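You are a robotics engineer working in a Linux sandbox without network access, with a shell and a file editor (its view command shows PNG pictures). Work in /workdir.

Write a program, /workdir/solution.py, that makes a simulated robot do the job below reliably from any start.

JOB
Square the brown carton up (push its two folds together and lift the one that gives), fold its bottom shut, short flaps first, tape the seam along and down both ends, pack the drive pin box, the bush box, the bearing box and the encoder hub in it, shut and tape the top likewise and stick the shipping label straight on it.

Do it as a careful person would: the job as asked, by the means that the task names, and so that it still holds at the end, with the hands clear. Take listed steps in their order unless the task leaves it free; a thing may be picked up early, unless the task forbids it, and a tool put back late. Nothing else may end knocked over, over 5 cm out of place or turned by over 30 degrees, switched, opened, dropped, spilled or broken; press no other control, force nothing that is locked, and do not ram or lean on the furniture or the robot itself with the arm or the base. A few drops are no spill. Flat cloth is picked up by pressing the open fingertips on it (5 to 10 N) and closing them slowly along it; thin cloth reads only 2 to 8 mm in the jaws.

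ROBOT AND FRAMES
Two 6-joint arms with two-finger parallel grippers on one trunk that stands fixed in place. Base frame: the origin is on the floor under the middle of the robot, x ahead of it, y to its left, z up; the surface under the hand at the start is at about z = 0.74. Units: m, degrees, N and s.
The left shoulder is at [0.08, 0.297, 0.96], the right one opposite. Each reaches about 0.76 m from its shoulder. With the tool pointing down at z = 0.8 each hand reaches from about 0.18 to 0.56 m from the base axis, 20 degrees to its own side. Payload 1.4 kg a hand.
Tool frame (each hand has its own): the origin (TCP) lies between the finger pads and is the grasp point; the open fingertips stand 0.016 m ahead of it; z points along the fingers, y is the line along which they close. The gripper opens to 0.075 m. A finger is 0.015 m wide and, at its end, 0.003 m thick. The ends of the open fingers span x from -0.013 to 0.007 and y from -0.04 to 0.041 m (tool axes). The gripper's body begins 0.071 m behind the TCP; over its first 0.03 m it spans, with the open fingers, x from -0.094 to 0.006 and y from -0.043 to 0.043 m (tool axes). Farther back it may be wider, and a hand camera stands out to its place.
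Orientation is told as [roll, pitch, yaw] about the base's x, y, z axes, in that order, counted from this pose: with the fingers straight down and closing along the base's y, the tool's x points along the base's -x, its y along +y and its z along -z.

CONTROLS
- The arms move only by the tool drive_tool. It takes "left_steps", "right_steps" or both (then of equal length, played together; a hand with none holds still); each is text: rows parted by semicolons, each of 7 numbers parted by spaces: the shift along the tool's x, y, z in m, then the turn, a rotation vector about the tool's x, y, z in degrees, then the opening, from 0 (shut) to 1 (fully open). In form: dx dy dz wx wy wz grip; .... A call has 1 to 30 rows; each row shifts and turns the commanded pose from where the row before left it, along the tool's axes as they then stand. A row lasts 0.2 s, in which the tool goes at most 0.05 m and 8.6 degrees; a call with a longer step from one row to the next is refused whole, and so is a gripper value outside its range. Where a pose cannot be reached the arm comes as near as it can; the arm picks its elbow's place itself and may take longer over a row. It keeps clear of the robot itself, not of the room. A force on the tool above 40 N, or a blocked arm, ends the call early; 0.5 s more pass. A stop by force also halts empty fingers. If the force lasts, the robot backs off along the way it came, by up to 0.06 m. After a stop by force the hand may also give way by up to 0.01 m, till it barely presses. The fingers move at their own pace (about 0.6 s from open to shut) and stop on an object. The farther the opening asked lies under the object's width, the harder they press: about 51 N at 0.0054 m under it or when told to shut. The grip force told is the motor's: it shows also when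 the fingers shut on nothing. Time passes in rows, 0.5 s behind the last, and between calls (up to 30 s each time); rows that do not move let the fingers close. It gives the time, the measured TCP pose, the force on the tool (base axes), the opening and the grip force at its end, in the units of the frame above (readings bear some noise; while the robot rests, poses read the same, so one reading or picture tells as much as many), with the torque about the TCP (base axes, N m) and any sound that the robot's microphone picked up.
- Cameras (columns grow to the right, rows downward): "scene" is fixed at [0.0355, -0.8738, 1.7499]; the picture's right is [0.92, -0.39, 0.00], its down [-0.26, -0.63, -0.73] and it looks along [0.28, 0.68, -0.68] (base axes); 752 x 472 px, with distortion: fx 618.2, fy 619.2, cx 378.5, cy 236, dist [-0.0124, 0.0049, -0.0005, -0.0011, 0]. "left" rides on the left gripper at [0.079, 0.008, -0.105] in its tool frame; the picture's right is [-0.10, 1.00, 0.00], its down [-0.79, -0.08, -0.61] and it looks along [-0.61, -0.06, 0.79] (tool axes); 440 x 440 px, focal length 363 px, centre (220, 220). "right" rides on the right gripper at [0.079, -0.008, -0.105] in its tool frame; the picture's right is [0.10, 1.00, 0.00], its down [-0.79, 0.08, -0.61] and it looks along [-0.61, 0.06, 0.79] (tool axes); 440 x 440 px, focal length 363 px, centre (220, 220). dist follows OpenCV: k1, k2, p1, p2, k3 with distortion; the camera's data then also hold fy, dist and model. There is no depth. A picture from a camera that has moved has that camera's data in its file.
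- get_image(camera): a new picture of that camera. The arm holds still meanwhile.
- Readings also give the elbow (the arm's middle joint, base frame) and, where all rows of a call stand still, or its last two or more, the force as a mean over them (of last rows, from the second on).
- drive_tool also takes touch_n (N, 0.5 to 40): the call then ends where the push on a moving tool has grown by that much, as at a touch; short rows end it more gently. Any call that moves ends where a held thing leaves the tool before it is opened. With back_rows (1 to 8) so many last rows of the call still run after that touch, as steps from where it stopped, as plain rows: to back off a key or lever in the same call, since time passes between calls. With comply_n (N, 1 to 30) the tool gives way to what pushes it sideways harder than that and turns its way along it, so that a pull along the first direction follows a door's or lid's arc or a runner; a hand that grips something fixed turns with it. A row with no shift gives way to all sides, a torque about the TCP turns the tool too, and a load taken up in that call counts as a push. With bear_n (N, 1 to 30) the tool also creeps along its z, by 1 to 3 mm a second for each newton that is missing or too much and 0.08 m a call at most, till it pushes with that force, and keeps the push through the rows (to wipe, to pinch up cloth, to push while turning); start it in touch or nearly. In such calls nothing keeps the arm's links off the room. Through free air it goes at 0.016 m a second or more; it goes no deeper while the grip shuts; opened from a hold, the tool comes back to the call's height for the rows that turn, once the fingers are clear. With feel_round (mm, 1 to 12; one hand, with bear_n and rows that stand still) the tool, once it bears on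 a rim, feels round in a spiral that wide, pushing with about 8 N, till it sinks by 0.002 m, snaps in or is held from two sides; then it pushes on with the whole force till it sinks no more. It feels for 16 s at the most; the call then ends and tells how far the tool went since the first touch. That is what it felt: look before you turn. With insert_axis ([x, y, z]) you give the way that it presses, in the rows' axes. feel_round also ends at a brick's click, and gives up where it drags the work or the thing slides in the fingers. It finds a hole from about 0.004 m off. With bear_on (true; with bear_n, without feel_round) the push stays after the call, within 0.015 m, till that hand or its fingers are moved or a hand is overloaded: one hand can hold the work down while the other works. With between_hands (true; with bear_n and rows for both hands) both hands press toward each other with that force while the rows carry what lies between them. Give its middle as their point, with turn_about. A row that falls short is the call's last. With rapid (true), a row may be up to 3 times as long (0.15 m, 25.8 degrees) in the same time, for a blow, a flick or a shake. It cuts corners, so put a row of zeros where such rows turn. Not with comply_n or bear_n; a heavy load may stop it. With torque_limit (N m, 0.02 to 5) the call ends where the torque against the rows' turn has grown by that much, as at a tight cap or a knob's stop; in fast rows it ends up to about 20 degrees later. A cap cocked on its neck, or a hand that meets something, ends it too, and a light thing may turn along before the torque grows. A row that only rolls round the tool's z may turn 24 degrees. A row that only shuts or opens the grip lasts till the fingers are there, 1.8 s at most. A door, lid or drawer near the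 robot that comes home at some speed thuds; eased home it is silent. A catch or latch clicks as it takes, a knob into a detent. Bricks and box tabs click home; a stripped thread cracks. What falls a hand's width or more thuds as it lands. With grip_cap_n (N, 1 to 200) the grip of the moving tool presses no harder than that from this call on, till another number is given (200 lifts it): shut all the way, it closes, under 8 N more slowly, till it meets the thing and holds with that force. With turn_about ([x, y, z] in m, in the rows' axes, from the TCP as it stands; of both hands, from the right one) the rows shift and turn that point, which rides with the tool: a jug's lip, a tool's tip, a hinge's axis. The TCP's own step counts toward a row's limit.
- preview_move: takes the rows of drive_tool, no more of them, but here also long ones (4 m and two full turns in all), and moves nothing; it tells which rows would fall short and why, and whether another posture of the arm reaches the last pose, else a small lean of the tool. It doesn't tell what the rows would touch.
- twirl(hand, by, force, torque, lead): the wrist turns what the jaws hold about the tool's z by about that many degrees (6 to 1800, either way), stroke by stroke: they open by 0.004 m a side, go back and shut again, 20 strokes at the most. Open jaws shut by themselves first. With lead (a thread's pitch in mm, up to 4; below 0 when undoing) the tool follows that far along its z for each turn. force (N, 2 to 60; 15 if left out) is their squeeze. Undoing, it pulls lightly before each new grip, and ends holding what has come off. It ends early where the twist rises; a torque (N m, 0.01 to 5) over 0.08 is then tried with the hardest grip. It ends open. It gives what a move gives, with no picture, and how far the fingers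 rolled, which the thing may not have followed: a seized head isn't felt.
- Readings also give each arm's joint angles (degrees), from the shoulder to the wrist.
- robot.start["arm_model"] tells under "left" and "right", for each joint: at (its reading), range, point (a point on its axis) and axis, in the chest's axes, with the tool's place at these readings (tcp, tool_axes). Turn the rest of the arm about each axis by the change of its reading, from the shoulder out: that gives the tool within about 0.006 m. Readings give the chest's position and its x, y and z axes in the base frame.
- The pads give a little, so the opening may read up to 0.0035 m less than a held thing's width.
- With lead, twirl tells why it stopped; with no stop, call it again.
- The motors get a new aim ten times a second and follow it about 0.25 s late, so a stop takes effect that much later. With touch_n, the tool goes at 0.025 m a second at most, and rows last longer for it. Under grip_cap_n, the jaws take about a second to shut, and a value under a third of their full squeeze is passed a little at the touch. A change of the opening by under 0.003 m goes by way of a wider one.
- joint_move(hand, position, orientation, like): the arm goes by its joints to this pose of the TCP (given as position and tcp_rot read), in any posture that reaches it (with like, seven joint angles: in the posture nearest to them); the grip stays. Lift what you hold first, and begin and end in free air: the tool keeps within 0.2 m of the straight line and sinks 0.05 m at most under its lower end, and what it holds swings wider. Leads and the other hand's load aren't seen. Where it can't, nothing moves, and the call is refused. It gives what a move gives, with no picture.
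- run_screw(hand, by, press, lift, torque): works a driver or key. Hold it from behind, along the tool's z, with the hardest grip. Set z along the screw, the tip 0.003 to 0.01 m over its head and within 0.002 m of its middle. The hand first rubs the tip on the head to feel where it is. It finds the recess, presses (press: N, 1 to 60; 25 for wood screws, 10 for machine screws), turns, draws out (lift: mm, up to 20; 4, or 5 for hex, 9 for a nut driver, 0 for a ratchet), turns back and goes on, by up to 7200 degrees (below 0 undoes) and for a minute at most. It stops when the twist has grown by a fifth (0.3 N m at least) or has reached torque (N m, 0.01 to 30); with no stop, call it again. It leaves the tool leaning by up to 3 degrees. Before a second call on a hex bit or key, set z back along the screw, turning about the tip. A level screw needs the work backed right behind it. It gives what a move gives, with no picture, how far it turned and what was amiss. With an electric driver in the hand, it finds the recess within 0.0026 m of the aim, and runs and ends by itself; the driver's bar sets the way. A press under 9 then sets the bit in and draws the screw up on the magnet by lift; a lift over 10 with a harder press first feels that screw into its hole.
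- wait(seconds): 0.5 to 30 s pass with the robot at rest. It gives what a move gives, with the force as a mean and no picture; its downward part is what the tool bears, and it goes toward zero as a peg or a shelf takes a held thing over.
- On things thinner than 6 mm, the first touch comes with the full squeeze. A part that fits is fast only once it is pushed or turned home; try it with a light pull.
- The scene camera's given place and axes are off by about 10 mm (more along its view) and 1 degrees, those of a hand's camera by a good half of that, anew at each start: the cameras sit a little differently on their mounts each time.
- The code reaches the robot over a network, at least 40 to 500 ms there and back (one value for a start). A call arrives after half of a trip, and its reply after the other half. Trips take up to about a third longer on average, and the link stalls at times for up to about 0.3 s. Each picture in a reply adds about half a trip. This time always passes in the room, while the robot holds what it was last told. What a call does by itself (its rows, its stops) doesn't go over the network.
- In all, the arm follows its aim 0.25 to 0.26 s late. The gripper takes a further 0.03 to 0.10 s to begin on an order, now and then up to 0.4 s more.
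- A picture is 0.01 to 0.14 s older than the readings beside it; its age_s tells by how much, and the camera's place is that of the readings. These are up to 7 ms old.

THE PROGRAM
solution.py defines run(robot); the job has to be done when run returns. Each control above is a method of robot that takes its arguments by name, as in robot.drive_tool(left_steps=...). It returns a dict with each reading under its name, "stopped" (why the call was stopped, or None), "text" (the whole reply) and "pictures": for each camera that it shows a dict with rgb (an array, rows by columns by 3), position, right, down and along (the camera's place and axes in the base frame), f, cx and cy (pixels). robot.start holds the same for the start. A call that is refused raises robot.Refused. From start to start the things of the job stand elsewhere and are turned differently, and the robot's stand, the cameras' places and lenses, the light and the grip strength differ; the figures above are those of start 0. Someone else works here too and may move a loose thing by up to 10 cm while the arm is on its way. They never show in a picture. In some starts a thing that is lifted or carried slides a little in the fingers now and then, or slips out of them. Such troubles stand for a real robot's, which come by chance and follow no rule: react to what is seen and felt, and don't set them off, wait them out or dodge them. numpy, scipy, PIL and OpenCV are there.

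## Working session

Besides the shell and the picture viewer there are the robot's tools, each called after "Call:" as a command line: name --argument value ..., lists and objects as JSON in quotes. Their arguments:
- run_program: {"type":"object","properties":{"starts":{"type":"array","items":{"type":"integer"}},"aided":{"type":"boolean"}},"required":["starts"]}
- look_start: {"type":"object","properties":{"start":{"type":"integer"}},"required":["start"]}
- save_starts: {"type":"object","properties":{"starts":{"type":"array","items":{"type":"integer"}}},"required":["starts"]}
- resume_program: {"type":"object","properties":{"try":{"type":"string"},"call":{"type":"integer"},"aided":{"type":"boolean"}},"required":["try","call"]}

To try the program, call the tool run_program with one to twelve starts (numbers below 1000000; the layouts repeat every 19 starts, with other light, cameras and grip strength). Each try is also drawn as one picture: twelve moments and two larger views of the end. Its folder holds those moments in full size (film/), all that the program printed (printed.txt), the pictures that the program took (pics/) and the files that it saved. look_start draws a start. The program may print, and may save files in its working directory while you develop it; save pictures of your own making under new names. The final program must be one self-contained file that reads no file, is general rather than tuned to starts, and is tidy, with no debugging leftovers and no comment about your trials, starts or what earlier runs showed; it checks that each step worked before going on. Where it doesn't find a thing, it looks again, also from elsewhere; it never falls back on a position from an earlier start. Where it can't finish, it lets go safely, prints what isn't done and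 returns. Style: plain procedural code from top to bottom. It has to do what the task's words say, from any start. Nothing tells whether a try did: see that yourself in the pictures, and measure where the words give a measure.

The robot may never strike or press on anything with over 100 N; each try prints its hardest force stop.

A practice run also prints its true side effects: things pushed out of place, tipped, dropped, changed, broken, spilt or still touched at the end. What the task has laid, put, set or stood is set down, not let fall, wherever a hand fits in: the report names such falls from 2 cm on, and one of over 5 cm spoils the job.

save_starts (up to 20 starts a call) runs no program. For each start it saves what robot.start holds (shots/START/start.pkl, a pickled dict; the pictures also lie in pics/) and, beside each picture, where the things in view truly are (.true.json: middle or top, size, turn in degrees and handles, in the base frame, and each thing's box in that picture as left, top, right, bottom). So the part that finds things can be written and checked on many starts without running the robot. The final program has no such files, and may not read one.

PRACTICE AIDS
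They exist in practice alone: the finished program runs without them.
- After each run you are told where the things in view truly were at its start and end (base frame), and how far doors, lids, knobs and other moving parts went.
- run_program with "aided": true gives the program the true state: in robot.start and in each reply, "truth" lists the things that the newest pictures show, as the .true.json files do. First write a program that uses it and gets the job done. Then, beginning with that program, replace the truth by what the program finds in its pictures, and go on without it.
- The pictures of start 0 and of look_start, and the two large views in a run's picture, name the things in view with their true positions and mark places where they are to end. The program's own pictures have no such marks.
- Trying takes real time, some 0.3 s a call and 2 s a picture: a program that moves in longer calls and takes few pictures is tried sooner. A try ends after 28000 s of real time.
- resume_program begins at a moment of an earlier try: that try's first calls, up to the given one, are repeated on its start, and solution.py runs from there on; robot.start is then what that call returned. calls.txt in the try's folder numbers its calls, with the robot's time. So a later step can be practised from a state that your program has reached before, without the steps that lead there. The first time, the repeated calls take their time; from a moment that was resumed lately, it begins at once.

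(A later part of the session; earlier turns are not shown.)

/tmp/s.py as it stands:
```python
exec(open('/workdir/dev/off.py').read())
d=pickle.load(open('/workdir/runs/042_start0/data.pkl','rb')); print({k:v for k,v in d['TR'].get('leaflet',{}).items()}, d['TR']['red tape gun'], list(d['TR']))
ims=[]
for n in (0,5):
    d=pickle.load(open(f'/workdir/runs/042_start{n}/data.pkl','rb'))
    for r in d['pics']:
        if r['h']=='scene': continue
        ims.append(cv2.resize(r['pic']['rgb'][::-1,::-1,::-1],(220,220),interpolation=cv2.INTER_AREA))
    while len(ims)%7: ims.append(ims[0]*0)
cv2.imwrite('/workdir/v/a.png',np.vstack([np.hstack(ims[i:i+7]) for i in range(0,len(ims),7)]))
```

```bash
cd /workdir; cat dev/p1.py dev/p2.py; cat dev/gun.py
```

```text
L, W, H, FLAP = 0.24, 0.17, 0.101, 0.086
def tip(P, R, at, push=None):
    return P - R @ at, R, push, at
def pick(h, p, R):
    swing_to({h: (p + 0.09 * Z, R)}, {h: 1.0}); drive({h: [(p + 0.02 * Z, R)]}); drive({h: [(p, R)]}, step=0.01); grip(h, 0)
def hold_gun(grasp):
    S['load']['right'] = (3.9, grasp[1].T @ (vec(0.02, 0, 0) - grasp[0]))
def park_gun():
    g0 = (vec(0.394, -0.513, 0.769), rz(5)); a = gun_grasp(0, -0.06)
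    p, R = gun_tool(g0, a); pick('right', p, R); hold_gun(a)
    go(right=(p + 0.04 * Z, R), step=0.015)
    g1 = (vec(0.35, -0.62, 0.769), rz(30))
    p, R = gun_tool(g1, a); go(right=(p + 0.04 * Z, R)); go(right=(p + 0.004 * Z, R), step=0.01); S['load']['right'] = (0, Z); go(right=(p, R)); grip('right', 1)
    go(right=(p + 0.1 * Z, R)); S['gun'] = g1; TR['red tape gun'] = dict(centre=g1[0], yaw=30)
MOUNT = {'left': (vec(0.079, 0.008, -0.105), frame(vec(-0.61, -0.06, 0.79), x=vec(-0.10, 1, 0))), 'right': (vec(0.079, -0.008, -0.105), frame(vec(-0.61, 0.06, 0.79), x=vec(0.10, 1, 0)))}
def view_pose(h, eye, target, spins=range(-180, 180, 15)):
    m, M = MOUNT[h]; best = []
    for spin in spins:
        R = frame(np.subtract(target, eye), x=Y + 0.001 * X) @ rz(spin) @ M.T; p = eye - R @ m
        best.append((margin(h, p, R), spin, p, R))
    return max(best, key=lambda b: b[:2])[2:]
OUT = {'left': 1, 'right': -1}
EDGE = {h: vec(-0.002, -0.003 * OUT[h], 0.016) for h in HANDS}
def both(f, **k):
    return drive({h: f(h) for h in HANDS}, **k)
def lean(C, h, roll, pitch=0):
    return C @ rpy(-OUT[h] * roll, pitch, 0)
def span():
    return norm(point('left', EDGE['left']) - point('right', EDGE['right']))
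def square(c, yaw):
    C = rz(yaw); n, e = C[:, 0], -C[:, 1]
    o = vec(c[0], c[1], TABLE) - 0.01 * n
    A, B = o - 0.12 * e, o + 0.29 * e
    le = lambda P, r, F=None: tip(P, lean(C, 'left', r), EDGE['left'], F)
    ri = lambda P, r, F=None, pitch=0: tip(P, lean(C, 'right', r, pitch), EDGE['right'], F)
    swing_to({'left': le(A - 0.01 * e + 0.1 * Z, 5)[:2], 'right': ri(B + 0.055 * e + 0.1 * Z, 12)[:2]}, {'left': 0, 'right': 0})
    go(le(A - 0.01 * e + 0.012 * Z, 5), ri(B + 0.055 * e + 0.014 * Z, 12), step=0.025)
    drive({'left': [le(A - 0.01 * e + 0.001 * Z, 5), le(A + 0.035 * e + 0.001 * Z, 12)], 'right': [ri(B + 0.055 * e + 0.005 * Z, 12)] * 2}, step=0.01)
    A, B = A + 0.035 * e, B + 0.035 * e
    go(le(A, 12, -4 * Z + 23 * e), ri(B + 0.005 * Z, 12, -23 * e), step=0.007); d0 = span()
    go(right=ri(B - 0.003 * e + 0.035 * Z, 12, -23 * e), step=0.005); ang('pop')
    def corners(th, al):
        a = 0.242 * (-e * np.cos(np.radians(al)) + Z * np.sin(np.radians(al))); b = 0.172 * (e * np.cos(np.radians(th - al)) + Z * np.sin(np.radians(th - al)))
        return a, b
    K = A + 0.24 * e + 0.004 * Z
    a, b = corners(14, 0); go(le(A, 12, -3 * Z + 7 * e), ri(K + b - 0.003 * Z, 14, -7 * e), step=0.012)
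    a, b = corners(40, 0); go(le(A, 14, -2 * Z + 5 * e), ri(K + b - 0.004 * Z, 25, -5 * unit(b - a)), step=0.015); ang('%.3f %.3f' % (d0, span()))
    mid = A + 0.19 * e
    paths = {h: [] for h in HANDS}
    for th, al, r in [(55, 6, 22), (70, 15, 35), (90, 25, 45), (105, 32, 45), (120, 38, 45), (135, 43, 45), (140, 44, 45)]:
        a, b = corners(th, al); K = mid - (a + b) @ e / 2 * e + 0.004 * Z; d = unit(b - a)
        paths['left'].append(le(K + a - 0.003 * Z, r, 4 * d)); paths['right'].append(ri(K + b - 0.004 * Z, 35, -4 * d))
    drive(paths, step=0.015, hold=3); ang('%.3f' % span())
    paths = {h: [] for h in HANDS}
    for th, al in [(130, 35), (115, 22), (100, 10), (92, 0)]:
        a, b = corners(th, al); K = mid - (a + b) @ e / 2 * e + 0.004 * Z; d = unit(b - a)
        paths['left'].append(le(K + a - 0.001 * Z, 40, 2 * d)); paths['right'].append(ri(K + b - 0.004 * Z, 35, -2 * d))
    drive(paths, step=0.02)
    go(le(K + a - 0.025 * e + 0.005 * Z, 35), ri(K + b + 0.06 * e - 0.01 * Z, 38, None, -15), step=0.012)
    go(le(K + a - 0.04 * e + 0.03 * Z, 40), ri(K + b + 0.09 * e - 0.04 * Z, 40, None, -35))
    return K - 0.112 * e + 0.085 * Z + 0.01 * n
def tip_over(c0, yaw0, c1, yaw1):
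    def at(h, c, yaw, pitch, off=0.0, force=0):
        C = rz(yaw); out = OUT[h] * C[:, 1]
        return tip(c + (0.123 + off) * out, lean(C, h, 30, pitch + {'left': -70, 'right': -80}[h]), EDGE[h], -force * out)
    swing_to({h: at(h, c0 + 0.06 * Z, yaw0, 20, 0.045)[:2] for h in HANDS}, {h: 0 for h in HANDS})
    both(lambda h: [at(h, c0, yaw0, 0, 0.025)])
    both(lambda h: [at(h, c0, yaw0, 0, 0, 8)], step=0.01); ang('clamped %.3f' % span())
    high = lambda t: vec(*(c0 + (c1 - c0) * t)[:2], TABLE + 0.175)
    both(lambda h: [at(h, high(t), yaw0 + (yaw1 - yaw0) * t, 90 * t, 0, 8) for t in np.linspace(0, 1, 10)], step=0.02, swing=5); ang('turned %.3f' % span())
    both(lambda h: [at(h, c1 - 0.003 * Z, yaw1, 90, 0, 8)], step=0.01)
    both(lambda h: [at(h, c1, yaw1, 90, 0.03)], step=0.012)
def short_flaps(c, yaw, top):
    C = rz(yaw)
    def at(h, a, r=0.062, off=0.0, force=0, g=0.075):
        out = OUT[h] * C[:, 1]; s, k = np.sin(np.radians(a)), np.cos(np.radians(a)); normal = k * out + s * Z
        P = vec(c[0], c[1], top - 0.004) - 0.02 * C[:, 0] + 0.12 * out + r * (k * Z - s * out) + (0.004 + off) * normal
        return tip(P, lean(C, h, np.interp(a, (0, 90), (25, 20)), np.interp(a, (0, 90), (-25, -5))), vec(-0.002, -OUT[h] * (g / 2 + 0.003 * (a < 100)), 0.016), -force * normal)
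    both(lambda h: [at(h, -20, off=0.01)], grips={h: 1 for h in HANDS})
    for a0 in (0, 30, 60, 90):
        both(lambda h: [at(h, a, force=min(6, a / 10)) for a in np.linspace(a0, a0 + 30, 4)], step=0.012); ang('a%d' % (a0 + 30))
    both(lambda h: [at(h, 135, 0.055, force=6)], step=0.012); ang('135'); show('')
    for a, g in ((150, 0.045), (160, 0.032), (163, 0.026)):
        both(lambda h: [at(h, a, 0.05, g=g, force=2)], grips={h: g / 0.075 for h in HANDS}, step=0.006, hold=1); ang('a%d' % a); show('')
    scene()
    both(lambda h: [at(h, 135, 0.05)], grips={h: 1 for h in HANDS}, step=0.008)
    both(lambda h: [at(h, 100), at(h, 60), at(h, 0, 0.09, 0.03)], step=0.025); ang()
def true_pose():
    scene(); t = TR['brown carton']; T = tr(S['img'])
    for a, b in (('left wall', 'right wall'), ('brown carton', 'back wall')):
        if a in T and b in T: return (np.array(T[a]['centre']) + T[b]['centre']) / 2, wrap(t['yaw'], 180) % 180 - 90
    yaw = wrap(t['yaw'], 180) % 180 - 90; k = [n for n in ('right wall', 'left wall') if n in T][0]
    return np.array(T[k]['centre']) + (0.122 if k == 'right wall' else -0.122) * rz(yaw)[:, 1], yaw
def sideways(C, tilt, dip=50):
    return C @ ry(-tilt) @ frame(vec(0, -np.cos(np.radians(dip)), -np.sin(np.radians(dip))), y=X)
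def long_flaps(c, yaw, top):
    C = rz(yaw); n = C[:, 0]
    def at(h, a, r=0.062, off=0.0, force=0):
        out = -OUT[h] * n; s, k = np.sin(np.radians(a)), np.cos(np.radians(a)); normal = k * out + s * Z
        P = vec(c[0], c[1], top - 0.002) + (0.055 if h == 'left' else 0.02) * C[:, 1] + 0.085 * out + r * (k * Z - s * out) + (0.004 + off) * normal
        if h == 'left':
            return tip(P, sideways(C, 20), vec(0.004, 0.003, 0.016), -force * normal)
        return tip(P, lean(C, h, 35, np.interp(a, (0, 60), (-12, -12))), vec(0.006, 0, 0.016), -force * normal)
    lift = lambda w, dz: (w[0] + dz * Z, w[1])
    side = lambda h, w: (w[0] + 0.13 * OUT[h] * C[:, 1] + (h == "right") * 0.03 * C[:, 1], w[1] if h == "left" else lean(C, h, 35, -25))
    swing_to({h: side(h, at(h, 0, off=0.035)) for h in HANDS}, {h: 0 for h in HANDS}); both(lambda h: [at(h, 0, off=0.03)]); scene()
    for a0 in (0, 30, 60):
        both(lambda h: [at(h, a, force=min(6, a / 9) + (a > 85) * 2) for a in np.linspace(a0, a0 + 30, 4)], step=0.012); ang('a%d' % (a0 + 30)); show('')
    w = at('left', 90); P = w[0] + w[1] @ w[3]; g = 0.045; near = vec(0.004, 0.003 - g / 2, 0.016)
    go(left=tip(P, w[1], near, -8 * Z), grips={'left': g / 0.075}, step=0.008, hold=2); ang()
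    go(left=tip(P + g / 2 * n, sideways(C, 0), vec(0.004, 0, 0.016), -15 * Z), step=0.006, swing=3); ang(); show('')
    drive({'right': [at('right', 90, off=0.03), at('right', 90, off=0.07)]}); scene()
ROLLER = np.array([0.141, -0.050, 0.0])
def gun_grasp(beta, xg=-0.065, zg=-0.006):
    return np.array([xg, -0.019, zg]), frame([np.sin(np.radians(beta)), 0, -np.cos(np.radians(beta))], x=[-1, 0, -0.001])
def gun_pose(P, d, e):
    c, s = np.cos(np.radians(e)), np.sin(np.radians(e)); Z = np.array([0, 0, 1.0])
    x, y = -c * d - s * Z, c * Z - s * d; G = np.column_stack([x, y, np.cross(x, y)])
    return np.array(P) - G @ ROLLER, G
def gun_tool(g, grasp):
    return g[0] + g[1] @ grasp[0], g[1] @ grasp[1]
```

```bash
cd /workdir; cat dev/p3.py dev/f13.py
```

```text
DIP = 36
def across(C, a, dip=DIP):
    return C @ ry(a) @ frame(vec(0, -np.cos(np.radians(dip)), -np.sin(np.radians(dip))), y=X)
def clamp(h, c, yaw, a=0.0, off=0.0, force=0):
    roll = S.get('roll', 30)
    C = rz(yaw); out = OUT[h] * C[:, 1]
    if h == 'left':
        return tip(c + (0.124 + off) * out, across(C, a), vec(-0.01, 0, 0.016), -force * out)
    return tip(c + (0.124 + off) * out, lean(C, h, roll, -50), EDGE[h], -force * out)
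def tip_over(c0, yaw0, c1, yaw1, sign=1):
    swing_to({h: clamp(h, c0 + 0.03 * Z, yaw0, -50 * sign, 0.06)[:2] for h in HANDS}, {'left': 1, 'right': 0})
    both(lambda h: [clamp(h, c0, yaw0, -50 * sign, 0.025)])
    both(lambda h: [clamp(h, c0, yaw0, -50 * sign, 0, 8)], step=0.01); ang('clamped'); show('')
    high = lambda t: vec(*(c0 + (c1 - c0) * t)[:2], TABLE + 0.175)
    both(lambda h: [clamp(h, high(t), yaw0 + (yaw1 - yaw0) * t, (90 * t - 50) * sign, 0, 8) for t in np.linspace(0, 1, 10)], step=0.02, swing=5); scene('turned')
    both(lambda h: [clamp(h, c1 - 0.002 * Z, yaw1, 40 * sign, 0, 8)], step=0.01)
    both(lambda h: [clamp(h, c1, yaw1, 40 * sign, 0.03)], step=0.012)
def slide(c0, yaw0, c1, yaw1):
    swing_to({h: clamp(h, c0 + 0.06 * Z, yaw0, 0, 0.06)[:2] for h in HANDS}, {'left': 1, 'right': 0})
    both(lambda h: [clamp(h, c0, yaw0, 0, 0.025)])
    both(lambda h: [clamp(h, c0, yaw0, 0, 0, 8)], step=0.01)
    both(lambda h: [clamp(h, c1 + 0.005 * Z, yaw1, 0, 0, 8), clamp(h, c1, yaw1, 0, 0, 8)], step=0.012, swing=3)
    both(lambda h: [clamp(h, c1, yaw1, 0, 0.03)], step=0.012)
    both(lambda h: [clamp(h, c1 + 0.1 * Z, yaw1, 0, 0.05)])
PAR = dict(sl=(-10, -10), sr=(-42, -22), r0=(30, 22))
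def short_flaps(c, yaw, top):
    C = rz(yaw)
    def at(h, a, r=0.062, off=0.0, force=0, g=0.075):
        out = OUT[h] * C[:, 1]; s, k = np.sin(np.radians(a)), np.cos(np.radians(a)); normal = k * out + s * Z
        P = vec(c[0], c[1], top - 0.004) - 0.012 * C[:, 0] + 0.12 * out + r * (k * Z - s * out) + (0.004 + off) * normal
        return tip(P, lean(C, h, np.interp(a, (0, 90), (PAR['r0'][h == 'right'], 20)), np.interp(a, (0, 90), PAR['s' + h[0]])), vec(-0.002, -OUT[h] * (g / 2 + 0.003 * (a < 100)), 0.016), -force * normal)
    def back(off, force=0):
        return tip(vec(c[0], c[1], top - 0.018) - 0.012 * C[:, 0] - (0.124 + off) * C[:, 1], lean(C, 'right', 25, -35), vec(-0.002, 0.0405, 0.016), force * C[:, 1])
    go(at('left', -20, off=0.01), back(0.025), {h: 1 for h in HANDS})
    drive({'left': [at('left', a, force=min(6, a / 4)) for a in (0, 10, 20)], 'right': [back(0, min(6, a / 4)) for a in (0, 10, 20)]}, step=0.012)
    for h in HANDS:
        angles = np.linspace(0 if h == 'right' else 30, 120, 10); paths = {h: [at(h, a, force=min(6, a / 4)) for a in angles] + [at(h, 135, 0.055, force=6)]}
        if h == 'left': paths['right'] = [back(0, 6 * max(0, np.cos(np.radians(a)))) for a in angles] + [back(0.002)]
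        else: drive({h: [back(0.02), at(h, -20, off=0.01)]}, step=0.025)
        drive(paths, step=0.012); scene('135')
        for a, g in ((150, 0.045), (160, 0.032), (165, 0.023)):
            drive({h: [at(h, a, 0.05, g=g, force=2)]}, {h: g / 0.075}, step=0.006, hold=1)
        scene('pinch'); show('')
    both(lambda h: [at(h, 135, 0.05)], grips={h: 1 for h in HANDS}, step=0.008)
    both(lambda h: [at(h, 100), at(h, 60), at(h, 0, 0.075, 0.02)], step=0.025); ang()
def long_flaps(c, yaw, top):
    C = rz(yaw); n, d = C[:, 0], C[:, 1]; o = vec(c[0], c[1], top)
    def at(h, a, off=0.0, force=0):
        out = OUT[h] * n; s, k = np.sin(np.radians(a)), np.cos(np.radians(a)); normal = k * out + s * Z
        P = o - 0.002 * Z + (0.042 if h == 'left' else 0.015) * d + 0.085 * out + np.interp(a, (45, 90), (0.068, 0.062)) * (k * Z - s * out) + (0.004 + off) * normal
        if h == 'left':
            return tip(P, across(C, 20, 45), vec(0.004, -0.0405, 0.016), -force * normal)
        return tip(P, lean(C, h, 25, -35), vec(-0.008, 0, 0.016), -force * normal)
    shifted = lambda w, v: (w[0] + v, w[1])
    def back(off, force=0):
        return tip(o - 0.036 * Z + 0.022 * d - (0.089 + off) * n, C @ rx(38) @ rpy(0, -53, 0), vec(-0.01, 0, 0.016), force * n)
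    go(shifted(at('left', 0, 0.03), 0.11 * d), shifted(back(0.03), 0.04 * Z - 0.2 * d), grips={'left': 1, 'right': 1}); go(at('left', 0, 0.025), back(0.02)); scene()
    angles = np.linspace(0, 90, 10); need = lambda a: min(8, a / 2.5)
    drive({'left': [at('left', a, 0, need(a) + (a > 85) * 8) for a in angles], 'right': [back(0, need(a) * np.cos(np.radians(a))) for a in angles]}, step=0.012); scene('far'); show('')
    go(right=back(0.02)); go(right=at('right', 0, 0.025), grips={'right': 0}, step=0.025)
    w = at('left', 90, 0, 16)
    drive({'right': [at('right', a, 0, need(a) + (a > 85) * 4) for a in angles], 'left': [(w[0], w[1], w[2] - need(a) * np.cos(np.radians(a)) * n, w[3]) for a in angles]}, step=0.012); scene('near'); show('')
    def straddle(u, z, force=0):
        return tip(o + 0.055 * d + u * n + z * Z, across(C, 0, 45), vec(0.004, 0, 0.016), -force * Z)
    go(left=straddle(0.06, 0.01, 4), step=0.008, swing=4)
    go(left=straddle(0.03, 0.008, 4), step=0.01); scene()
    go(left=straddle(0, 0.008, 2), grips={'left': 0.6}, step=0.01)
    go(left=straddle(0, 0.002, 16), step=0.006)
    drive({'right': [at('right', 90, 0.03), shifted(at('right', 90, 0.07), -0.08 * d)]}); scene('held')
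def take_gun():
    b = gun_grasp(20, -0.055); b = (b[0], b[1] @ rz(180)); S['b'] = b
    p, R = gun_tool(S['gun'], b); swing_to({'right': (p + 0.17 * Z, R)}); pick('right', p, R); hold_gun(b)
    go(right=(p + 0.04 * Z, R), step=0.015); go(right=(p + 0.17 * Z, R))
def tape(c, yaw, top):
    C = rz(yaw); n, d = C[:, 0], C[:, 1]; o = vec(c[0], c[1], top); b = S['b']; at = b[1].T @ (ROLLER - b[0])
    def Wp(s, z, e, along=0.0, down=0.0):
        return (*gun_tool(gun_pose(o + s * d + z * Z, d, e), b), along * d - down * Z, at)
    def roller(): return (point('right', at) - o) @ C
    def say(tag):
        print(tag, 't%.0f' % S['reply']['time_s'], 'roller', (roller() * 1000).round(), 'gap', gap('right'))
    def roll(ws, step=0.008): drive({'right': [Wp(*w) for w in ws]}, step=step, swing=3)
    swing_to({'right': Wp(-0.2, -0.02, 86)[:2]}); go(right=Wp(-0.155, -0.06, 86), step=0.02); say('near')
    roll([(-0.136, -0.06, 86, 6)], 0.006); say('press')
    roll([(-0.136, -0.012, 86, 6), (-0.136, 0.0, 86, 4)]); say('up')
    roll([(-0.133, 0.010, 86, 2), (-0.122, 0.015, 86, 0.5, 1)], 0.005); say('corner')
    roll([(-0.116, 0.014, 85, 0, 5), (-0.105, 0.014, 84, 0, 7)], 0.005); say('on')
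    roll([(-0.04, 0.014, 78, 0, 8)], 0.01); say('top'); scene()
    p, R = S['goal']['left']; Rh = C @ frame(rz(-130) @ vec(np.cos(0.5), 0, -np.sin(0.5)), x=-Z) @ rz(-55); P = o + 0.065 * n + 0.085 * d; k = vec(0.003, 0, 0.016)
    go(left=(p + 0.025 * Z, R), step=0.015); go(left=tip(P + 0.03 * Z, Rh, k), grips={'left': 0}); go(left=tip(P + 0.003 * Z, Rh, k, -12 * Z), step=0.01); scene('hold'); show('', ['left'])
    roll([(s, 0.014, np.interp(s, (-0.04, 0.1), (78, 42)), 0, 7) for s in np.linspace(-0.02, 0.1, 7)], 0.01); say('far')
    far_end(Wp, roller, roll, say)
def far_end(Wp, roller, roll, say):
    roll([(0.116, 0.014, 41, 0, 4), (0.124, 0.013, 40, 0, 2)]); say('edge'); s = 0.132
    for _ in range(6):
        roll([(s, 0.009, 40, 0, 0.8)], 0.004); say('over')
        if roller()[2] < 0.006: break
        s += 0.004
    s += 0.004
    roll([(s + 0.002, -0.002, 39), (s + 0.002, -0.014, 38)], 0.005); say('below')
    roll([(s, -0.016, 38, -2)], 0.006); say('touch'); s = roller()[1]
    roll([(s, -0.016, 38, -5)], 0.006); say('press')
    roll([(s, -0.06, 38, -5)], 0.006); say('down')
    roll([(s + 0.005, -0.06, 40), (s + 0.03, -0.05, 55)], 0.01); roll([(s + 0.055, 0.045, 75)], 0.015); say('away')
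    p, R = S['goal']['left']; go(left=(p + 0.03 * Z, R), step=0.015); swing_to({'left': HOME['left']}, {'left': 1})
    roll([(0, 0.06, 86), (-0.2, 0.04, 86)], 0.04)
HOME = {'left': (vec(0.3, 0.38, 0.98), rpy(0, -10, 20)), 'right': (vec(0.3, -0.5, 0.98), rpy(0, -10, -20))}
def put_gun(g):
    p, R = gun_tool(g, S['b']); swing_to({'right': (p + 0.17 * Z, R)}); go(right=(p + 0.03 * Z, R)); go(right=(p + 0.004 * Z, R), step=0.01)
    S['load']['right'] = (0, Z); go(right=(p, R)); grip('right', 1); go(right=(p + 0.15 * Z, R)); S['gun'] = g
SIZES = {'drive pin box': (0.075, 0.042, 0.03), 'bush box': (0.075, 0.05, 0.03), 'bearing box': (0.052, 0.052, 0.02), 'encoder hub': (0.054, 0.054, 0.026)}
PLACES = {'drive pin box': (0.036, 0, 16), 'bush box': (-0.027, 0, 0), 'bearing box': (-0.027, 0.03, 0), 'encoder hub': (0.036, 0.03, 5)}
def part_tool(name, xy, yaw, z=TABLE):
    R = rpy(0, 0, yaw); return vec(xy[0], xy[1], z + (0.021 if name == 'bearing box' else 0.028)) + 0.004 * R[:, 0], R
def rate(h, p, R, obstacles):
    m = min(margin(h, p, R), margin(h, p + 0.07 * Z, R))
    if m < 0: return -9
    B = arm_balls(h, p, R, 0.075)
    return min(1, m / 15, self_gap(h, B) / 0.02, *[box_gap(B, o) / 0.012 for o in obstacles]) + m / 1000
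def plan_grasp(h, name, xy, yaw, obstacles):
    return max((rate(h, *part_tool(name, xy, yaw + a), obstacles), yaw + a) for a in np.arange(0, 360, {'bearing box': 90, 'encoder hub': 15}.get(name, 180)))
def carry_up(h, name, p, R, z):
    swing_to({h: (p + 0.1 * Z, R)}, {h: 1.0}); go(**{h: (p + 0.03 * Z, R)}); go(**{h: (p, R)}, step=0.01); grip(h, 0); print('grasp', name, h, gap(h))
    S['load'][h] = (1.5, 0 * Z); go(**{h: (p + 0.03 * Z, R)}, step=0.015)
def release(h, p, R):
    go(**{h: (p + 0.012 * Z, R)}, step=0.03); go(**{h: (p + 0.002 * Z, R)}, step=0.005); S['load'][h] = (0, Z)
    grip(h, min(1, (gap(h) + 0.009) / 0.075)); go(**{h: (p + 0.04 * Z, R)}, step=0.015)
def pack(name, c, yaw, left):
    C = rz(yaw); scene(); t = TR[name]; xy, a = vec(*t['centre'][:2]), t['yaw']
    obstacles = [(vec(c[0], c[1], TABLE + 0.094), C, vec(0.089, 0.124, 0.094))] + [(np.array(TR[n]['centre']), rz(TR[n]['yaw']), np.array(TR[n]['size']) / 2) for n in left + ['label feeder', 'shipping label'] if n != name and n in TR]
    score, g = plan_grasp('right', name, xy, a, obstacles); print(name, xy, a, score, g)
    if score < 0.9:
        score, g = plan_grasp('left', name, xy, a, obstacles); p, R = part_tool(name, xy, g)
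        spots = [(min(plan_grasp('right', name, (x, y), b, obstacles)[0], rate('left', *part_tool(name, (x, y), b), obstacles), min(box_gap(np.array([[x, y, TABLE + 0.015, 0.047]]), o) for o in obstacles) / 0.012), x, y, b) for x in (0.25, 0.28, 0.31, 0.34, 0.37) for y in (-0.08, -0.06, -0.04, -0.02, 0.0, 0.03, 0.06, 0.09) for b in (-90, -60, -30, 0, 20)]
        score, x, y, a = max(spots); xy = vec(x, y); print('relay', score, xy, a)
        swing_to({'right': HOME['right']}); carry_up('left', name, p, R, 0); go(left=(p + 0.06 * Z, R))
        p, R = part_tool(name, xy, a); swing_to({'left': (p + 0.06 * Z, R)}); release('left', p, R); go(left=(p + 0.1 * Z, R)); swing_to({'left': HOME['left']})
        TR[name] = dict(TR[name], centre=[x, y, t['centre'][2]], yaw=a); scene(); t = TR[name]; xy, a = vec(*t['centre'][:2]), t['yaw']
        score, g = plan_grasp('right', name, xy, a, obstacles)
    p, R = part_tool(name, xy, g); u, z, roll = PLACES[name]
    q, Q = part_tool(name, c[:2] + u * C[:2, 0], yaw - 90, TABLE + 0.006 + z); k = vec(*(c[:2] + (u - 0.021) * C[:2, 0]), TABLE + 0.006 + z); T = turn(-roll * C[:, 1]); q, Q = k + T @ (q - k), T @ Q; high = lambda p, R: (vec(p[0], p[1], 0.97), R)
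    over = (vec(*(ROOT + (p - ROOT) * min(1, 0.34 / norm((p - ROOT)[:2])))[:2], 0.97), R)
    swing_to({'right': over}); carry_up('right', name, p, R, 0); go(right=(p + 0.1 * Z, R)); swing_to({'right': over}); swing_to({'right': high(q, Q)})
    release('right', q, Q); go(right=high(q, Q)); scene(); print(name, (np.array(TR[name]['centre']) - vec(c[0], c[1], TABLE)) @ C, TR[name]['yaw'], TR[name]['tilt']); TR.pop(name) if 'runs_dry' in os.getcwd() else snap('right')
def label_tool(P, yaw, dip):
    C = rz(yaw); return tip(P, frame(C @ ry(dip) @ X, x=C[:, 1]), vec(-0.002, 0, 0.016))[:2]
def lab(tag):
    scene(); t = TR['shipping label']; print(tag, t['centre'], t['yaw'], t['tilt'], t.get('foot_top_z'))
def label(c, cyaw):
    t = TR['shipping label']; yaw = t['yaw'] + 90; C = rz(yaw); n = C[:, 0]; e = np.array(t['centre']) - 0.057 * n
    swing_to({'left': label_tool(e - 0.04 * n + 0.05 * Z, yaw, 35)}, {'left': 0.3}); go(left=label_tool(e - 0.02 * n + 0.004 * Z, yaw, 28), step=0.02)
    go(left=label_tool(e + 0.015 * n, yaw, 28), step=0.008); grip('left', 0)
    drive({'left': [label_tool(e + 0.015 * n + 0.05 * Z, yaw, 28), label_tool(e - 0.01 * n + 0.13 * Z, yaw, 28)]}, step=0.008); lab('up')
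    yaw = cyaw - 90; C = rz(yaw); n = C[:, 0]; E = vec(c[0], c[1], TABLE + 0.109) + rz(cyaw) @ vec(-0.042, -0.025, 0)
    arc = lambda a, r: label_tool(E - r * (C @ ry(a) @ X), yaw, 28)
    w = arc(48, 0.097); swing_to({'left': (w[0] + 0.03 * Z, w[1])}); go(left=w, step=0.008); lab('touch')
    drive({'left': [arc(a, 0.097) for a in (40, 30, 20, 10, 4)]}, step=0.006); lab('down')
    R = rz(cyaw) @ rpy(12, -10, 0); dab = lambda s, z, f=0: tip(E - s * n + z * Z, R, vec(-0.002, 0, 0.016), -f * Z)
    swing_to({'right': dab(0.01, 0.05)[:2]}, {'right': 0.4})
    def dabs(ss): drive({'right': [w for s in ss for w in (dab(s, 0.012), dab(s, -0.003, 6), dab(s, -0.003, 6), dab(s, 0.012))]}, step=0.007)
    dabs((0.01, 0.03)); go(right=dab(0.03, -0.003, 6), step=0.007); lab('press'); show('')
    grip('left', 0.15); go(left=arc(4, 0.135), step=0.005); w = arc(4, 0.16); go(left=(w[0] + 0.06 * Z, w[1])); lab('off'); swing_to({'left': HOME['left']}, {'left': 1})
    dabs((0.03, 0.05, 0.07, 0.088, 0.105)); go(right=dab(0.105, 0.07)); swing_to(HOME, {'left': 1, 'right': 1}); lab('end')
def run(robot):
    ck = first = dev_begin(robot); top = TABLE + 0.188; S['obst'] = {}; dry = 'runs_dry' in os.getcwd()
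    spot, Y1, aside = vec(0.40, -0.19, 0), 31, vec(0.37, -0.28, 0)
    get = lambda s=spot: (s, Y1 if s is spot else 12) if dry else true_pose()
    flat = lambda c, z: vec(c[0], c[1], TABLE + z)
    if ck == 'short':
        c, yaw = get(); print(c, yaw); long_flaps(c, yaw, top); take_gun(); ck = 'gun'; checkpoint('gun')
    if ck == 'gun':
        c, yaw = get(); print(c, yaw); tape(c, yaw, top); put_gun(S['gun']); swing_to({'right': HOME['right']}); ck = 'taped'; checkpoint(ck)
    if ck == 'taped':
        c, yaw = get(); print(c, yaw)
        tip_over(flat(c, 0.123), yaw, flat(aside, 0.089), 12); scene()
        tip_over(flat(aside, 0.089), 12, flat(aside, 0.068), 12); scene()
        both(lambda h: [clamp(h, flat(aside, 0.17), 12, 20, 0.05)]); swing_to(HOME); ck = 'upright'; checkpoint(ck)
    top = TABLE + 0.105
    if ck == 'upright':
        c, yaw = get(aside); print(c, yaw); left = list(SIZES)
        for name in list(left):
            pack(name, c, yaw, left); left.remove(name)
        swing_to(HOME); ck = 'packed'; checkpoint(ck)
    if ck == 'packed':
        c, yaw = get(aside); print(c, yaw); slide(flat(c, 0.07), yaw, flat(spot, 0.07), Y1)
        c, yaw = get(); print(c, yaw); short_flaps(c, yaw, top); ck = 'short2'; checkpoint(ck)
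    if ck == 'short2':
        c, yaw = get(); print(c, yaw); long_flaps(c, yaw, top); take_gun(); ck = 'gun2'; checkpoint(ck)
    if ck == 'gun2':
        c, yaw = get(); print(c, yaw); tape(c, yaw, top); put_gun(S['gun']); swing_to({'right': HOME['right']}); ck = 'taped2'; checkpoint(ck); scene()
    if ck == 'taped2':
        c, yaw = get(); print(c, yaw); label(c, yaw)
        swing_to({'left': view_pose('left', vec(0.29, 0.12, 0.95), vec(0.33, -0.1, 0.82))}); snap('left')
```

```bash
cd /workdir; cat dev/dbg.py dry.py dev/off.py dev/vz.py dev/c4.py
```

```text
import builtins, pickle, threading, os, time
np.set_printoptions(precision=3, suppress=True, linewidth=160)
LOG = open('log.txt', 'w')
def print(*a, **k):
    builtins.print(*a, **k, file=LOG, flush=True)
TR = {}
DRY = 'runs_dry' in os.getcwd()
def tr(r=None):
    T = {t['name'].replace('brown carton ', ''): t for t in (r or S['reply']).get('truth') or []}
    if 'runs_dry' in os.getcwd() and TR: return TR
    TR.update(T); return T
def ang(tag='', r=None):
    T = tr(r)
    f = lambda n: '%.0f' % (T[n]['now'] + 0.0) if n in T else '?'
    s = 'wall %s bot[lrfb] %s top %s' % (f('left wall') if 'left wall' in T else f('right wall'), ','.join(f(w + ' bottom flap') for w in ('left', 'right', 'front', 'back')), ','.join(f(w + ' top flap') for w in ('left', 'right', 'front', 'back')))
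    c = T.get('brown carton')
    print('   ', tag, s, '' if c is None else (c['centre'], c['yaw'], c['tilt']))
def snap(cam):
    r = S['robot'].get_image(camera=cam); tr(r); S['img'] = r
    return r['pictures'][cam]
def scene(tag=''):
    snap('scene'); ang(tag, S['img'])
def show(tag, hands=HANDS):
    r = S['reply']
    for h in hands:
        p, R = pose(h); c = S['goal'][h]
        print(tag, 't%.0f' % r['time_s'], h[0], p.round(3), 'e', np.round((p - c[0]) * 1000).astype(int), np.round(turn_of(R @ c[1].T)).astype(int), 'F', np.round(r[h + '_ft_force']).astype(int), 'g%.3f' % gap(h), np.round(joints(h)).astype(int))
_drive = drive
def drive(paths, *a, **k):
    for h, ps in paths.items():
        m = [margin(h, *p[:2]) for p in ps]
        if min(m) < 3: print('MARGIN', h, ps[int(np.argmin(m))][0], ik(h, *ps[int(np.argmin(m))][:2]))
    if DRY: check_clear(paths, a[0] if a else k.get('grips'))
    ok = _drive(paths, *a, **k)
    ex = [l for l in S['reply']['text'].split('\n') if not l.startswith(('stops so far', 'left_', 'right_', 'chest', 'time_s', 'left joints', 'right joints'))]
    if ex: print('  >> call', S['robot'].n, ' | '.join(ex).replace('out of reach, approached as far as the arm can', 'OOR'))
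    return ok
WATCH = 1300
def _dog():
    t0 = time.time()
    while time.time() - t0 < WATCH:
        threading.Event().wait(2)
    print('WATCHDOG'); os._exit(3)
threading.Thread(target=_dog, daemon=True).start()
import glob
class Counter:
    def __init__(s, robot, n=0): s.r = robot; s.n = n; s.start = robot.start; s.Refused = robot.Refused
    def __getattr__(s, k):
        f = getattr(s.r, k)
        def g(*a, **kw):
            s.n += 1; return f(*a, **kw)
        return g
def checkpoint(name):
    pause(0.5)
    d = {k: v for k, v in S.items() if k not in ('robot', 'reply', 'img')}
    pickle.dump(dict(S=d, TR=TR, n=S['robot'].n, t=S['reply']['time_s'], p=S['reply']['right_position'], name=name), open('ck_%s.pkl' % name, 'wb')); print('CHECKPOINT', name, 'call', S['robot'].n, 't', S['reply']['time_s'])
def dev_begin(robot):
    begin(Counter(robot)); tr()
    if robot.start['time_s'] > 0.01:
        best = None
        for f in glob.glob('../*/ck_*.pkl'):
            d = pickle.load(open(f, 'rb')); e = abs(d['t'] - robot.start['time_s']) + 100 * norm(np.subtract(d['p'], robot.start['right_position']))
            if best is None or (round(e, 2), -os.path.getmtime(f)) < best[0]: best = ((round(e, 2), -os.path.getmtime(f)), d, f)
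        d = best[1]; S.update(d['S']); TR.update(d['TR']); S['robot'].n = d['n']; print('RESUME', best[2], best[0][0], robot.start['time_s']); return d['name']
def check_clear(paths, grips):
    worst = {}
    for k in range(len(list(paths.values())[0])):
        Q = {h: ik(h, *(paths[h][k] if h in paths else S['goal'][h])[:2]) for h in HANDS}
        if any(q is None for q in Q.values()): continue
        B = {h: body(h, Q[h], (grips or {}).get(h, S['grip'][h])) for h in HANDS}; A = {h: np.vstack(B[h]) for h in HANDS}
        g = {'arms': ball_gap(A['left'], A['right']) - 0.012}
        for h in paths:
            hand, arm = B[h]
            g[h + ' self'] = min(box_gap(A[h][:len(hand) + 3], [TRUNK]), ball_gap(hand, arm[10:])) - 0.003
            g[h + ' table'] = (A[h][:, 2] - A[h][:, 3]).min() - TABLE + 0.003
            for n, boxes in S['room'].items(): g[h + ' ' + n] = box_gap(A[h], boxes) + (0.012 if n == 'carton' else -0.003)
        for n, v in g.items():
            if v < worst.get(n, (0,))[0]: worst[n] = (v, k)
    if worst:
        import traceback
        print('HIT', [f.name + ':%d' % f.lineno for f in traceback.extract_stack() if f.name not in ('drive', 'go', 'both', 'check_clear') and 'solution' in f.filename][-1], {n: int(v[0] * 1000) for n, v in worst.items()})
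class _Tap(Counter):
    def __getattr__(s, k):
        f = getattr(s.r, k)
        def g(*a, **kw):
            s.n += 1; r = f(*a, **kw)
            if k == 'get_image' and not DRY: S['seen_truth'] = tr(r)
            return r
        return g
Counter = _Tap
# dry run of solution.py on an ideal fake robot: python3 dry.py START [ckfile]
import sys,os,pickle,json,glob,runpy,numpy as np,traceback
from scipy.spatial.transform import Rotation as Ro
n=int(sys.argv[1]); st=pickle.load(open(f'/workdir/shots/{n%19}/start.pkl','rb'))
T={}
for f in glob.glob(f'/workdir/shots/{n%19}/pics/*.true.json'):
    for t in json.load(open(f))['things']: T[t['name']]=t
T.setdefault('red tape gun',dict(name='red tape gun',centre=[.394,-.513,.769],yaw=5.0,tilt=0))
st['truth']=list(T.values())
os.makedirs('/workdir/runs_dry/x',exist_ok=True); os.chdir('/workdir/runs_dry/x')
g=runpy.run_path('/workdir/solution.py'); G=g['run'].__globals__
class R:
    class Refused(Exception): pass
    def __init__(s):
        s.start=st; s.t=0; s.P={h:(np.array(st[h+'_position']),g['rpy'](*st[h+'_tcp_rot'])) for h in('left','right')}; s.g={'left':1,'right':1}
    def rep(s):
        r=dict(st,time_s=s.t,stopped=None,text='')
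        for h,(p,Q) in s.P.items():
            r[h+'_position']=list(p); r[h+'_tcp_rot']=list(Ro.from_matrix(Q@np.diag([-1,1,-1.])).as_euler('xyz',degrees=True)); r[h+'_finger_gap']=max(.075*s.g[h],float(os.environ.get('GAP',0)))
            q=g['solve'](*g['mirror'](h,p,Q))
            if q is not None: r[h+'_joint angles']=[q[0],q[1],0,*q[2:]]
        return r
    def drive_tool(s,left_steps=None,right_steps=None,**k):
        for h,t in(('left',left_steps),('right',right_steps)):
            if not t: continue
            rows=[np.array(r.split(),float) for r in t.split(';')]; assert len(rows)<=30
            for r in rows:
                assert np.linalg.norm(r[:3])<=.05 and np.linalg.norm(r[3:6])<=8.6 and 0<=r[6]<=1,r
                p,Q=s.P[h]; s.P[h]=(p+Q@r[:3],Q@g['turn'](r[3:6])); s.g[h]=r[6]
        s.t+=.2*len(rows)+.8; return s.rep()
    def joint_move(s,**k): return s.rep()
    def wait(s,seconds): s.t+=seconds; return s.rep()
    def get_image(s,camera): s.t+=.4; return s.rep()
r=R()
if len(sys.argv)>2:
    d=pickle.load(open(os.path.join('/workdir',sys.argv[2]),'rb'))
    def db(robot):
        G['begin'](G['Counter'](robot)); G['tr'](); G['S'].update(d['S']); G['TR'].update(d['TR']); r.P=dict(d['S']['sent']); r.g=dict(d['S']['grip']); st['truth']=list(G['TR'].values()); G['S']['reply']=r.rep(); return d['name']
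    G['dev_begin']=db
try: g['run'](r); print('dry ok t=%.0f'%r.t)
except Exception: traceback.print_exc(limit=-4)
print(''.join(l[:200] for l in open('log.txt') if 'MARGIN' in l or 'HIT' in l or 'skip' in l)[:2500])
import numpy as np, os, itertools, pickle, glob, time, json
for f in ('a_arm','b_room','d_see','truth','vz'): exec(open('/workdir/dev/%s.py'%f).read())
def reset():
    S.update(room={},load={h:(0,Z) for h in HANDS},held={h:np.zeros((0,4)) for h in HANDS},table={})
    for h in HANDS: set_errors(h,np.zeros(17))
reset()
np.set_printoptions(precision=3, suppress=True, linewidth=170)
def load42(n):
    reset(); d=data(42,n); V=[]
    for p in d['pics']:
        h=p['h']; c=p['pic']
        if h=='scene': continue
        R=np.column_stack([c['right'],c['down'],c['along']])@MOUNT[h][1].T; q=solve(*mirror(h,c['position']-R@MOUNT[h][0],R))
        V.append(dict(hand=h,tag=p['tag'],rgb=c['rgb'].astype(np.float32),joints=q+slack(torques(h,q)[0]),f=c['f'],centre=vec(c['cx'],c['cy'])-0.5,gap=0.075))
    for h in HANDS: S['table'][h]=table_colour([v for v in V if v['hand']==h])
    for v in V: sort_colours(v)
    return V,d['TR']
PAL=np.array([(60,120,80),(200,150,90),(255,130,0),(255,0,0),(0,0,255),(0,255,0),(220,220,220),(0,0,0),(90,0,90)],np.uint8)
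def draw(v,shapes=(),cols=(),k=2):
    im=cv2.resize(v['rgb'].astype(np.uint8),None,fx=k,fy=k,interpolation=cv2.INTER_CUBIC)
    for c in cols:
        for p in outline(v,c): cv2.circle(im,tuple(((p[:2]+.5)*k-.5).round().astype(int)),1,(255,0,255),-1)
    for s in shapes:
        for c,pieces in s.items():
            for p in silhouette(v,pieces): cv2.circle(im,tuple(((p[:2]+.5)*k-.5).round().astype(int)),1,(255,255,0),-1)
    return im
exec(open('/workdir/dev/e_things.py').read())
def true_things(T):
    o={n:vec(*T[n]['centre'][:2],T[n]['yaw']) for n in PARTS if n in T}
    for n,k,a in (('flat','brown carton',90),('gun','red tape gun',0),('label','shipping label',90),('leaflet','leaflet',90)):
        if k in T: o[n]=vec(*T[k]['centre'][:2],T[k]['yaw']+a)
    return o
def load43(n,run=43):
    reset(); d=data(run,n); V=d['V']
    for h in HANDS: S['table'][h]=table_colour([v for v in V if v['hand']==h][:9])
    for v in V: sort_colours(v)
    return V,d['TR']
# offline helpers: montage, data loading
import pickle,glob,cv2,numpy as np
def data(run,n): return pickle.load(open(f'/workdir/runs/{run:03d}_start{n}/data.pkl','rb'))
def mont(ims,cols,sc=1.0,out='a',size=440):
    o=[]
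    for im in ims:
        if im.ndim==2: im=np.dstack([im]*3)
        if im.dtype!=np.uint8: im=np.clip(im*255,0,255).astype(np.uint8)
        k=size*sc/max(im.shape[:2]); im=cv2.resize(im,None,fx=k,fy=k,interpolation=cv2.INTER_AREA if k<1 else cv2.INTER_CUBIC)
        c=np.zeros((int(size*sc)+1,int(size*sc)+1,3),np.uint8); c[:im.shape[0],:im.shape[1]]=im; o.append(c)
    while len(o)%cols: o.append(o[0]*0)
    cv2.imwrite(f'/workdir/v/{out}.png',np.vstack([np.hstack(o[i:i+cols]) for i in range(0,len(o),cols)])[:,:,::-1])
exec(open('/workdir/dev/off.py').read())
import sys
rng=np.random.default_rng(0); TQ={}
for h in HANDS:
    TQ[h]=[]
    while len(TQ[h])<60:
        p=vec(rng.uniform(.28,.5),rng.uniform(-.15,.1) if h=='left' else rng.uniform(-.5,-.05),rng.uniform(.75,.97)); R=turn(rng.normal(size=3)*(30,25,0))@rpy(0,0,rng.uniform(-150,150))
        if margin(h,p,R)>3: TQ[h].append(ik(h,p,R))
tcp=lambda: np.array([fk(h,q+ZERO[h])[0] for h in HANDS for q in TQ[h]])
def gauge(A,B):
    a,b=A[:,:2]-A[:,:2].mean(0),B[:,:2]-B[:,:2].mean(0); th=np.degrees(np.arctan2((a[:,0]*b[:,1]-a[:,1]*b[:,0]).sum(),(a*b).sum())); R=rz(th); t=vec(*(B.mean(0)-R@A.mean(0))[:2],0); return R,t,th
for n in map(int,sys.argv[1:]):
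    VV,T=load43(n); V=[v for v in VV if v['tag']=='survey']; th=true_things(T); t0=time.time(); S['pin']=1
    at=likely_places(V,flat_shape,YAWS['flat'],1)[0]
    e,pl,m=calibrate(V,{'flat':at},np.zeros(34),(60,40,25,15,8,5)); ms={}
    for name in YAWS:
        if name!='flat':
            at=search(name,V); ms[name[:5]]=[(int(a),int(b)) for a,b in sorted(S['marks'],key=lambda m:m[1]-m[0])[:2]]
            if at is not None: pl[name]=at
    lf=pl.pop('leaflet',None)
    e,pl,m=calibrate(V,pl,e,(8,5,3,3)); A=tcp(); t1=time.time()-t0
    ex=[np.abs(np.concatenate([misses(v,*camera(v),s,pair_up(v,s,8)) for s in [shape_of(k,a) for k,a in pl.items()]])).mean() for v in VV if v['tag']=='extra']
    S['pin']=0.02; th0=dict(th); th.pop('leaflet',None); e2,_,m2=calibrate(VV,th,e,(20,10,5,3,3)); B=tcp(); R,t,a=gauge(A,B); D=(A@R.T+t-B)*1000
    print(n,'t%.0f'%t1,'fit %.2f %.2f'%(m,m2),'extra',np.round(ex,1),'tcp rms',np.sqrt((D**2).mean(0)).round(1),'gauge',((B-A).mean(0)*1000).round(1),'%.1f'%a)
    if lf is not None: pl['leaflet']=lf
    print('   ',' '.join('%s(%.0f,%.0f,%.0f)'%(k[:5],*((R@vec(*pl[k][:2],0)+t)[:2]-th0[k][:2])*1000,wrap(pl[k][2]+a-th0[k][2],90)*(k!='encoder hub')) if k in pl else k+' MISSING' for k in th0)); print('   ',str(ms).replace(' ',''))
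    pickle.dump((e2,th),open('/workdir/v/cal%d.pkl'%n,'wb'))
```

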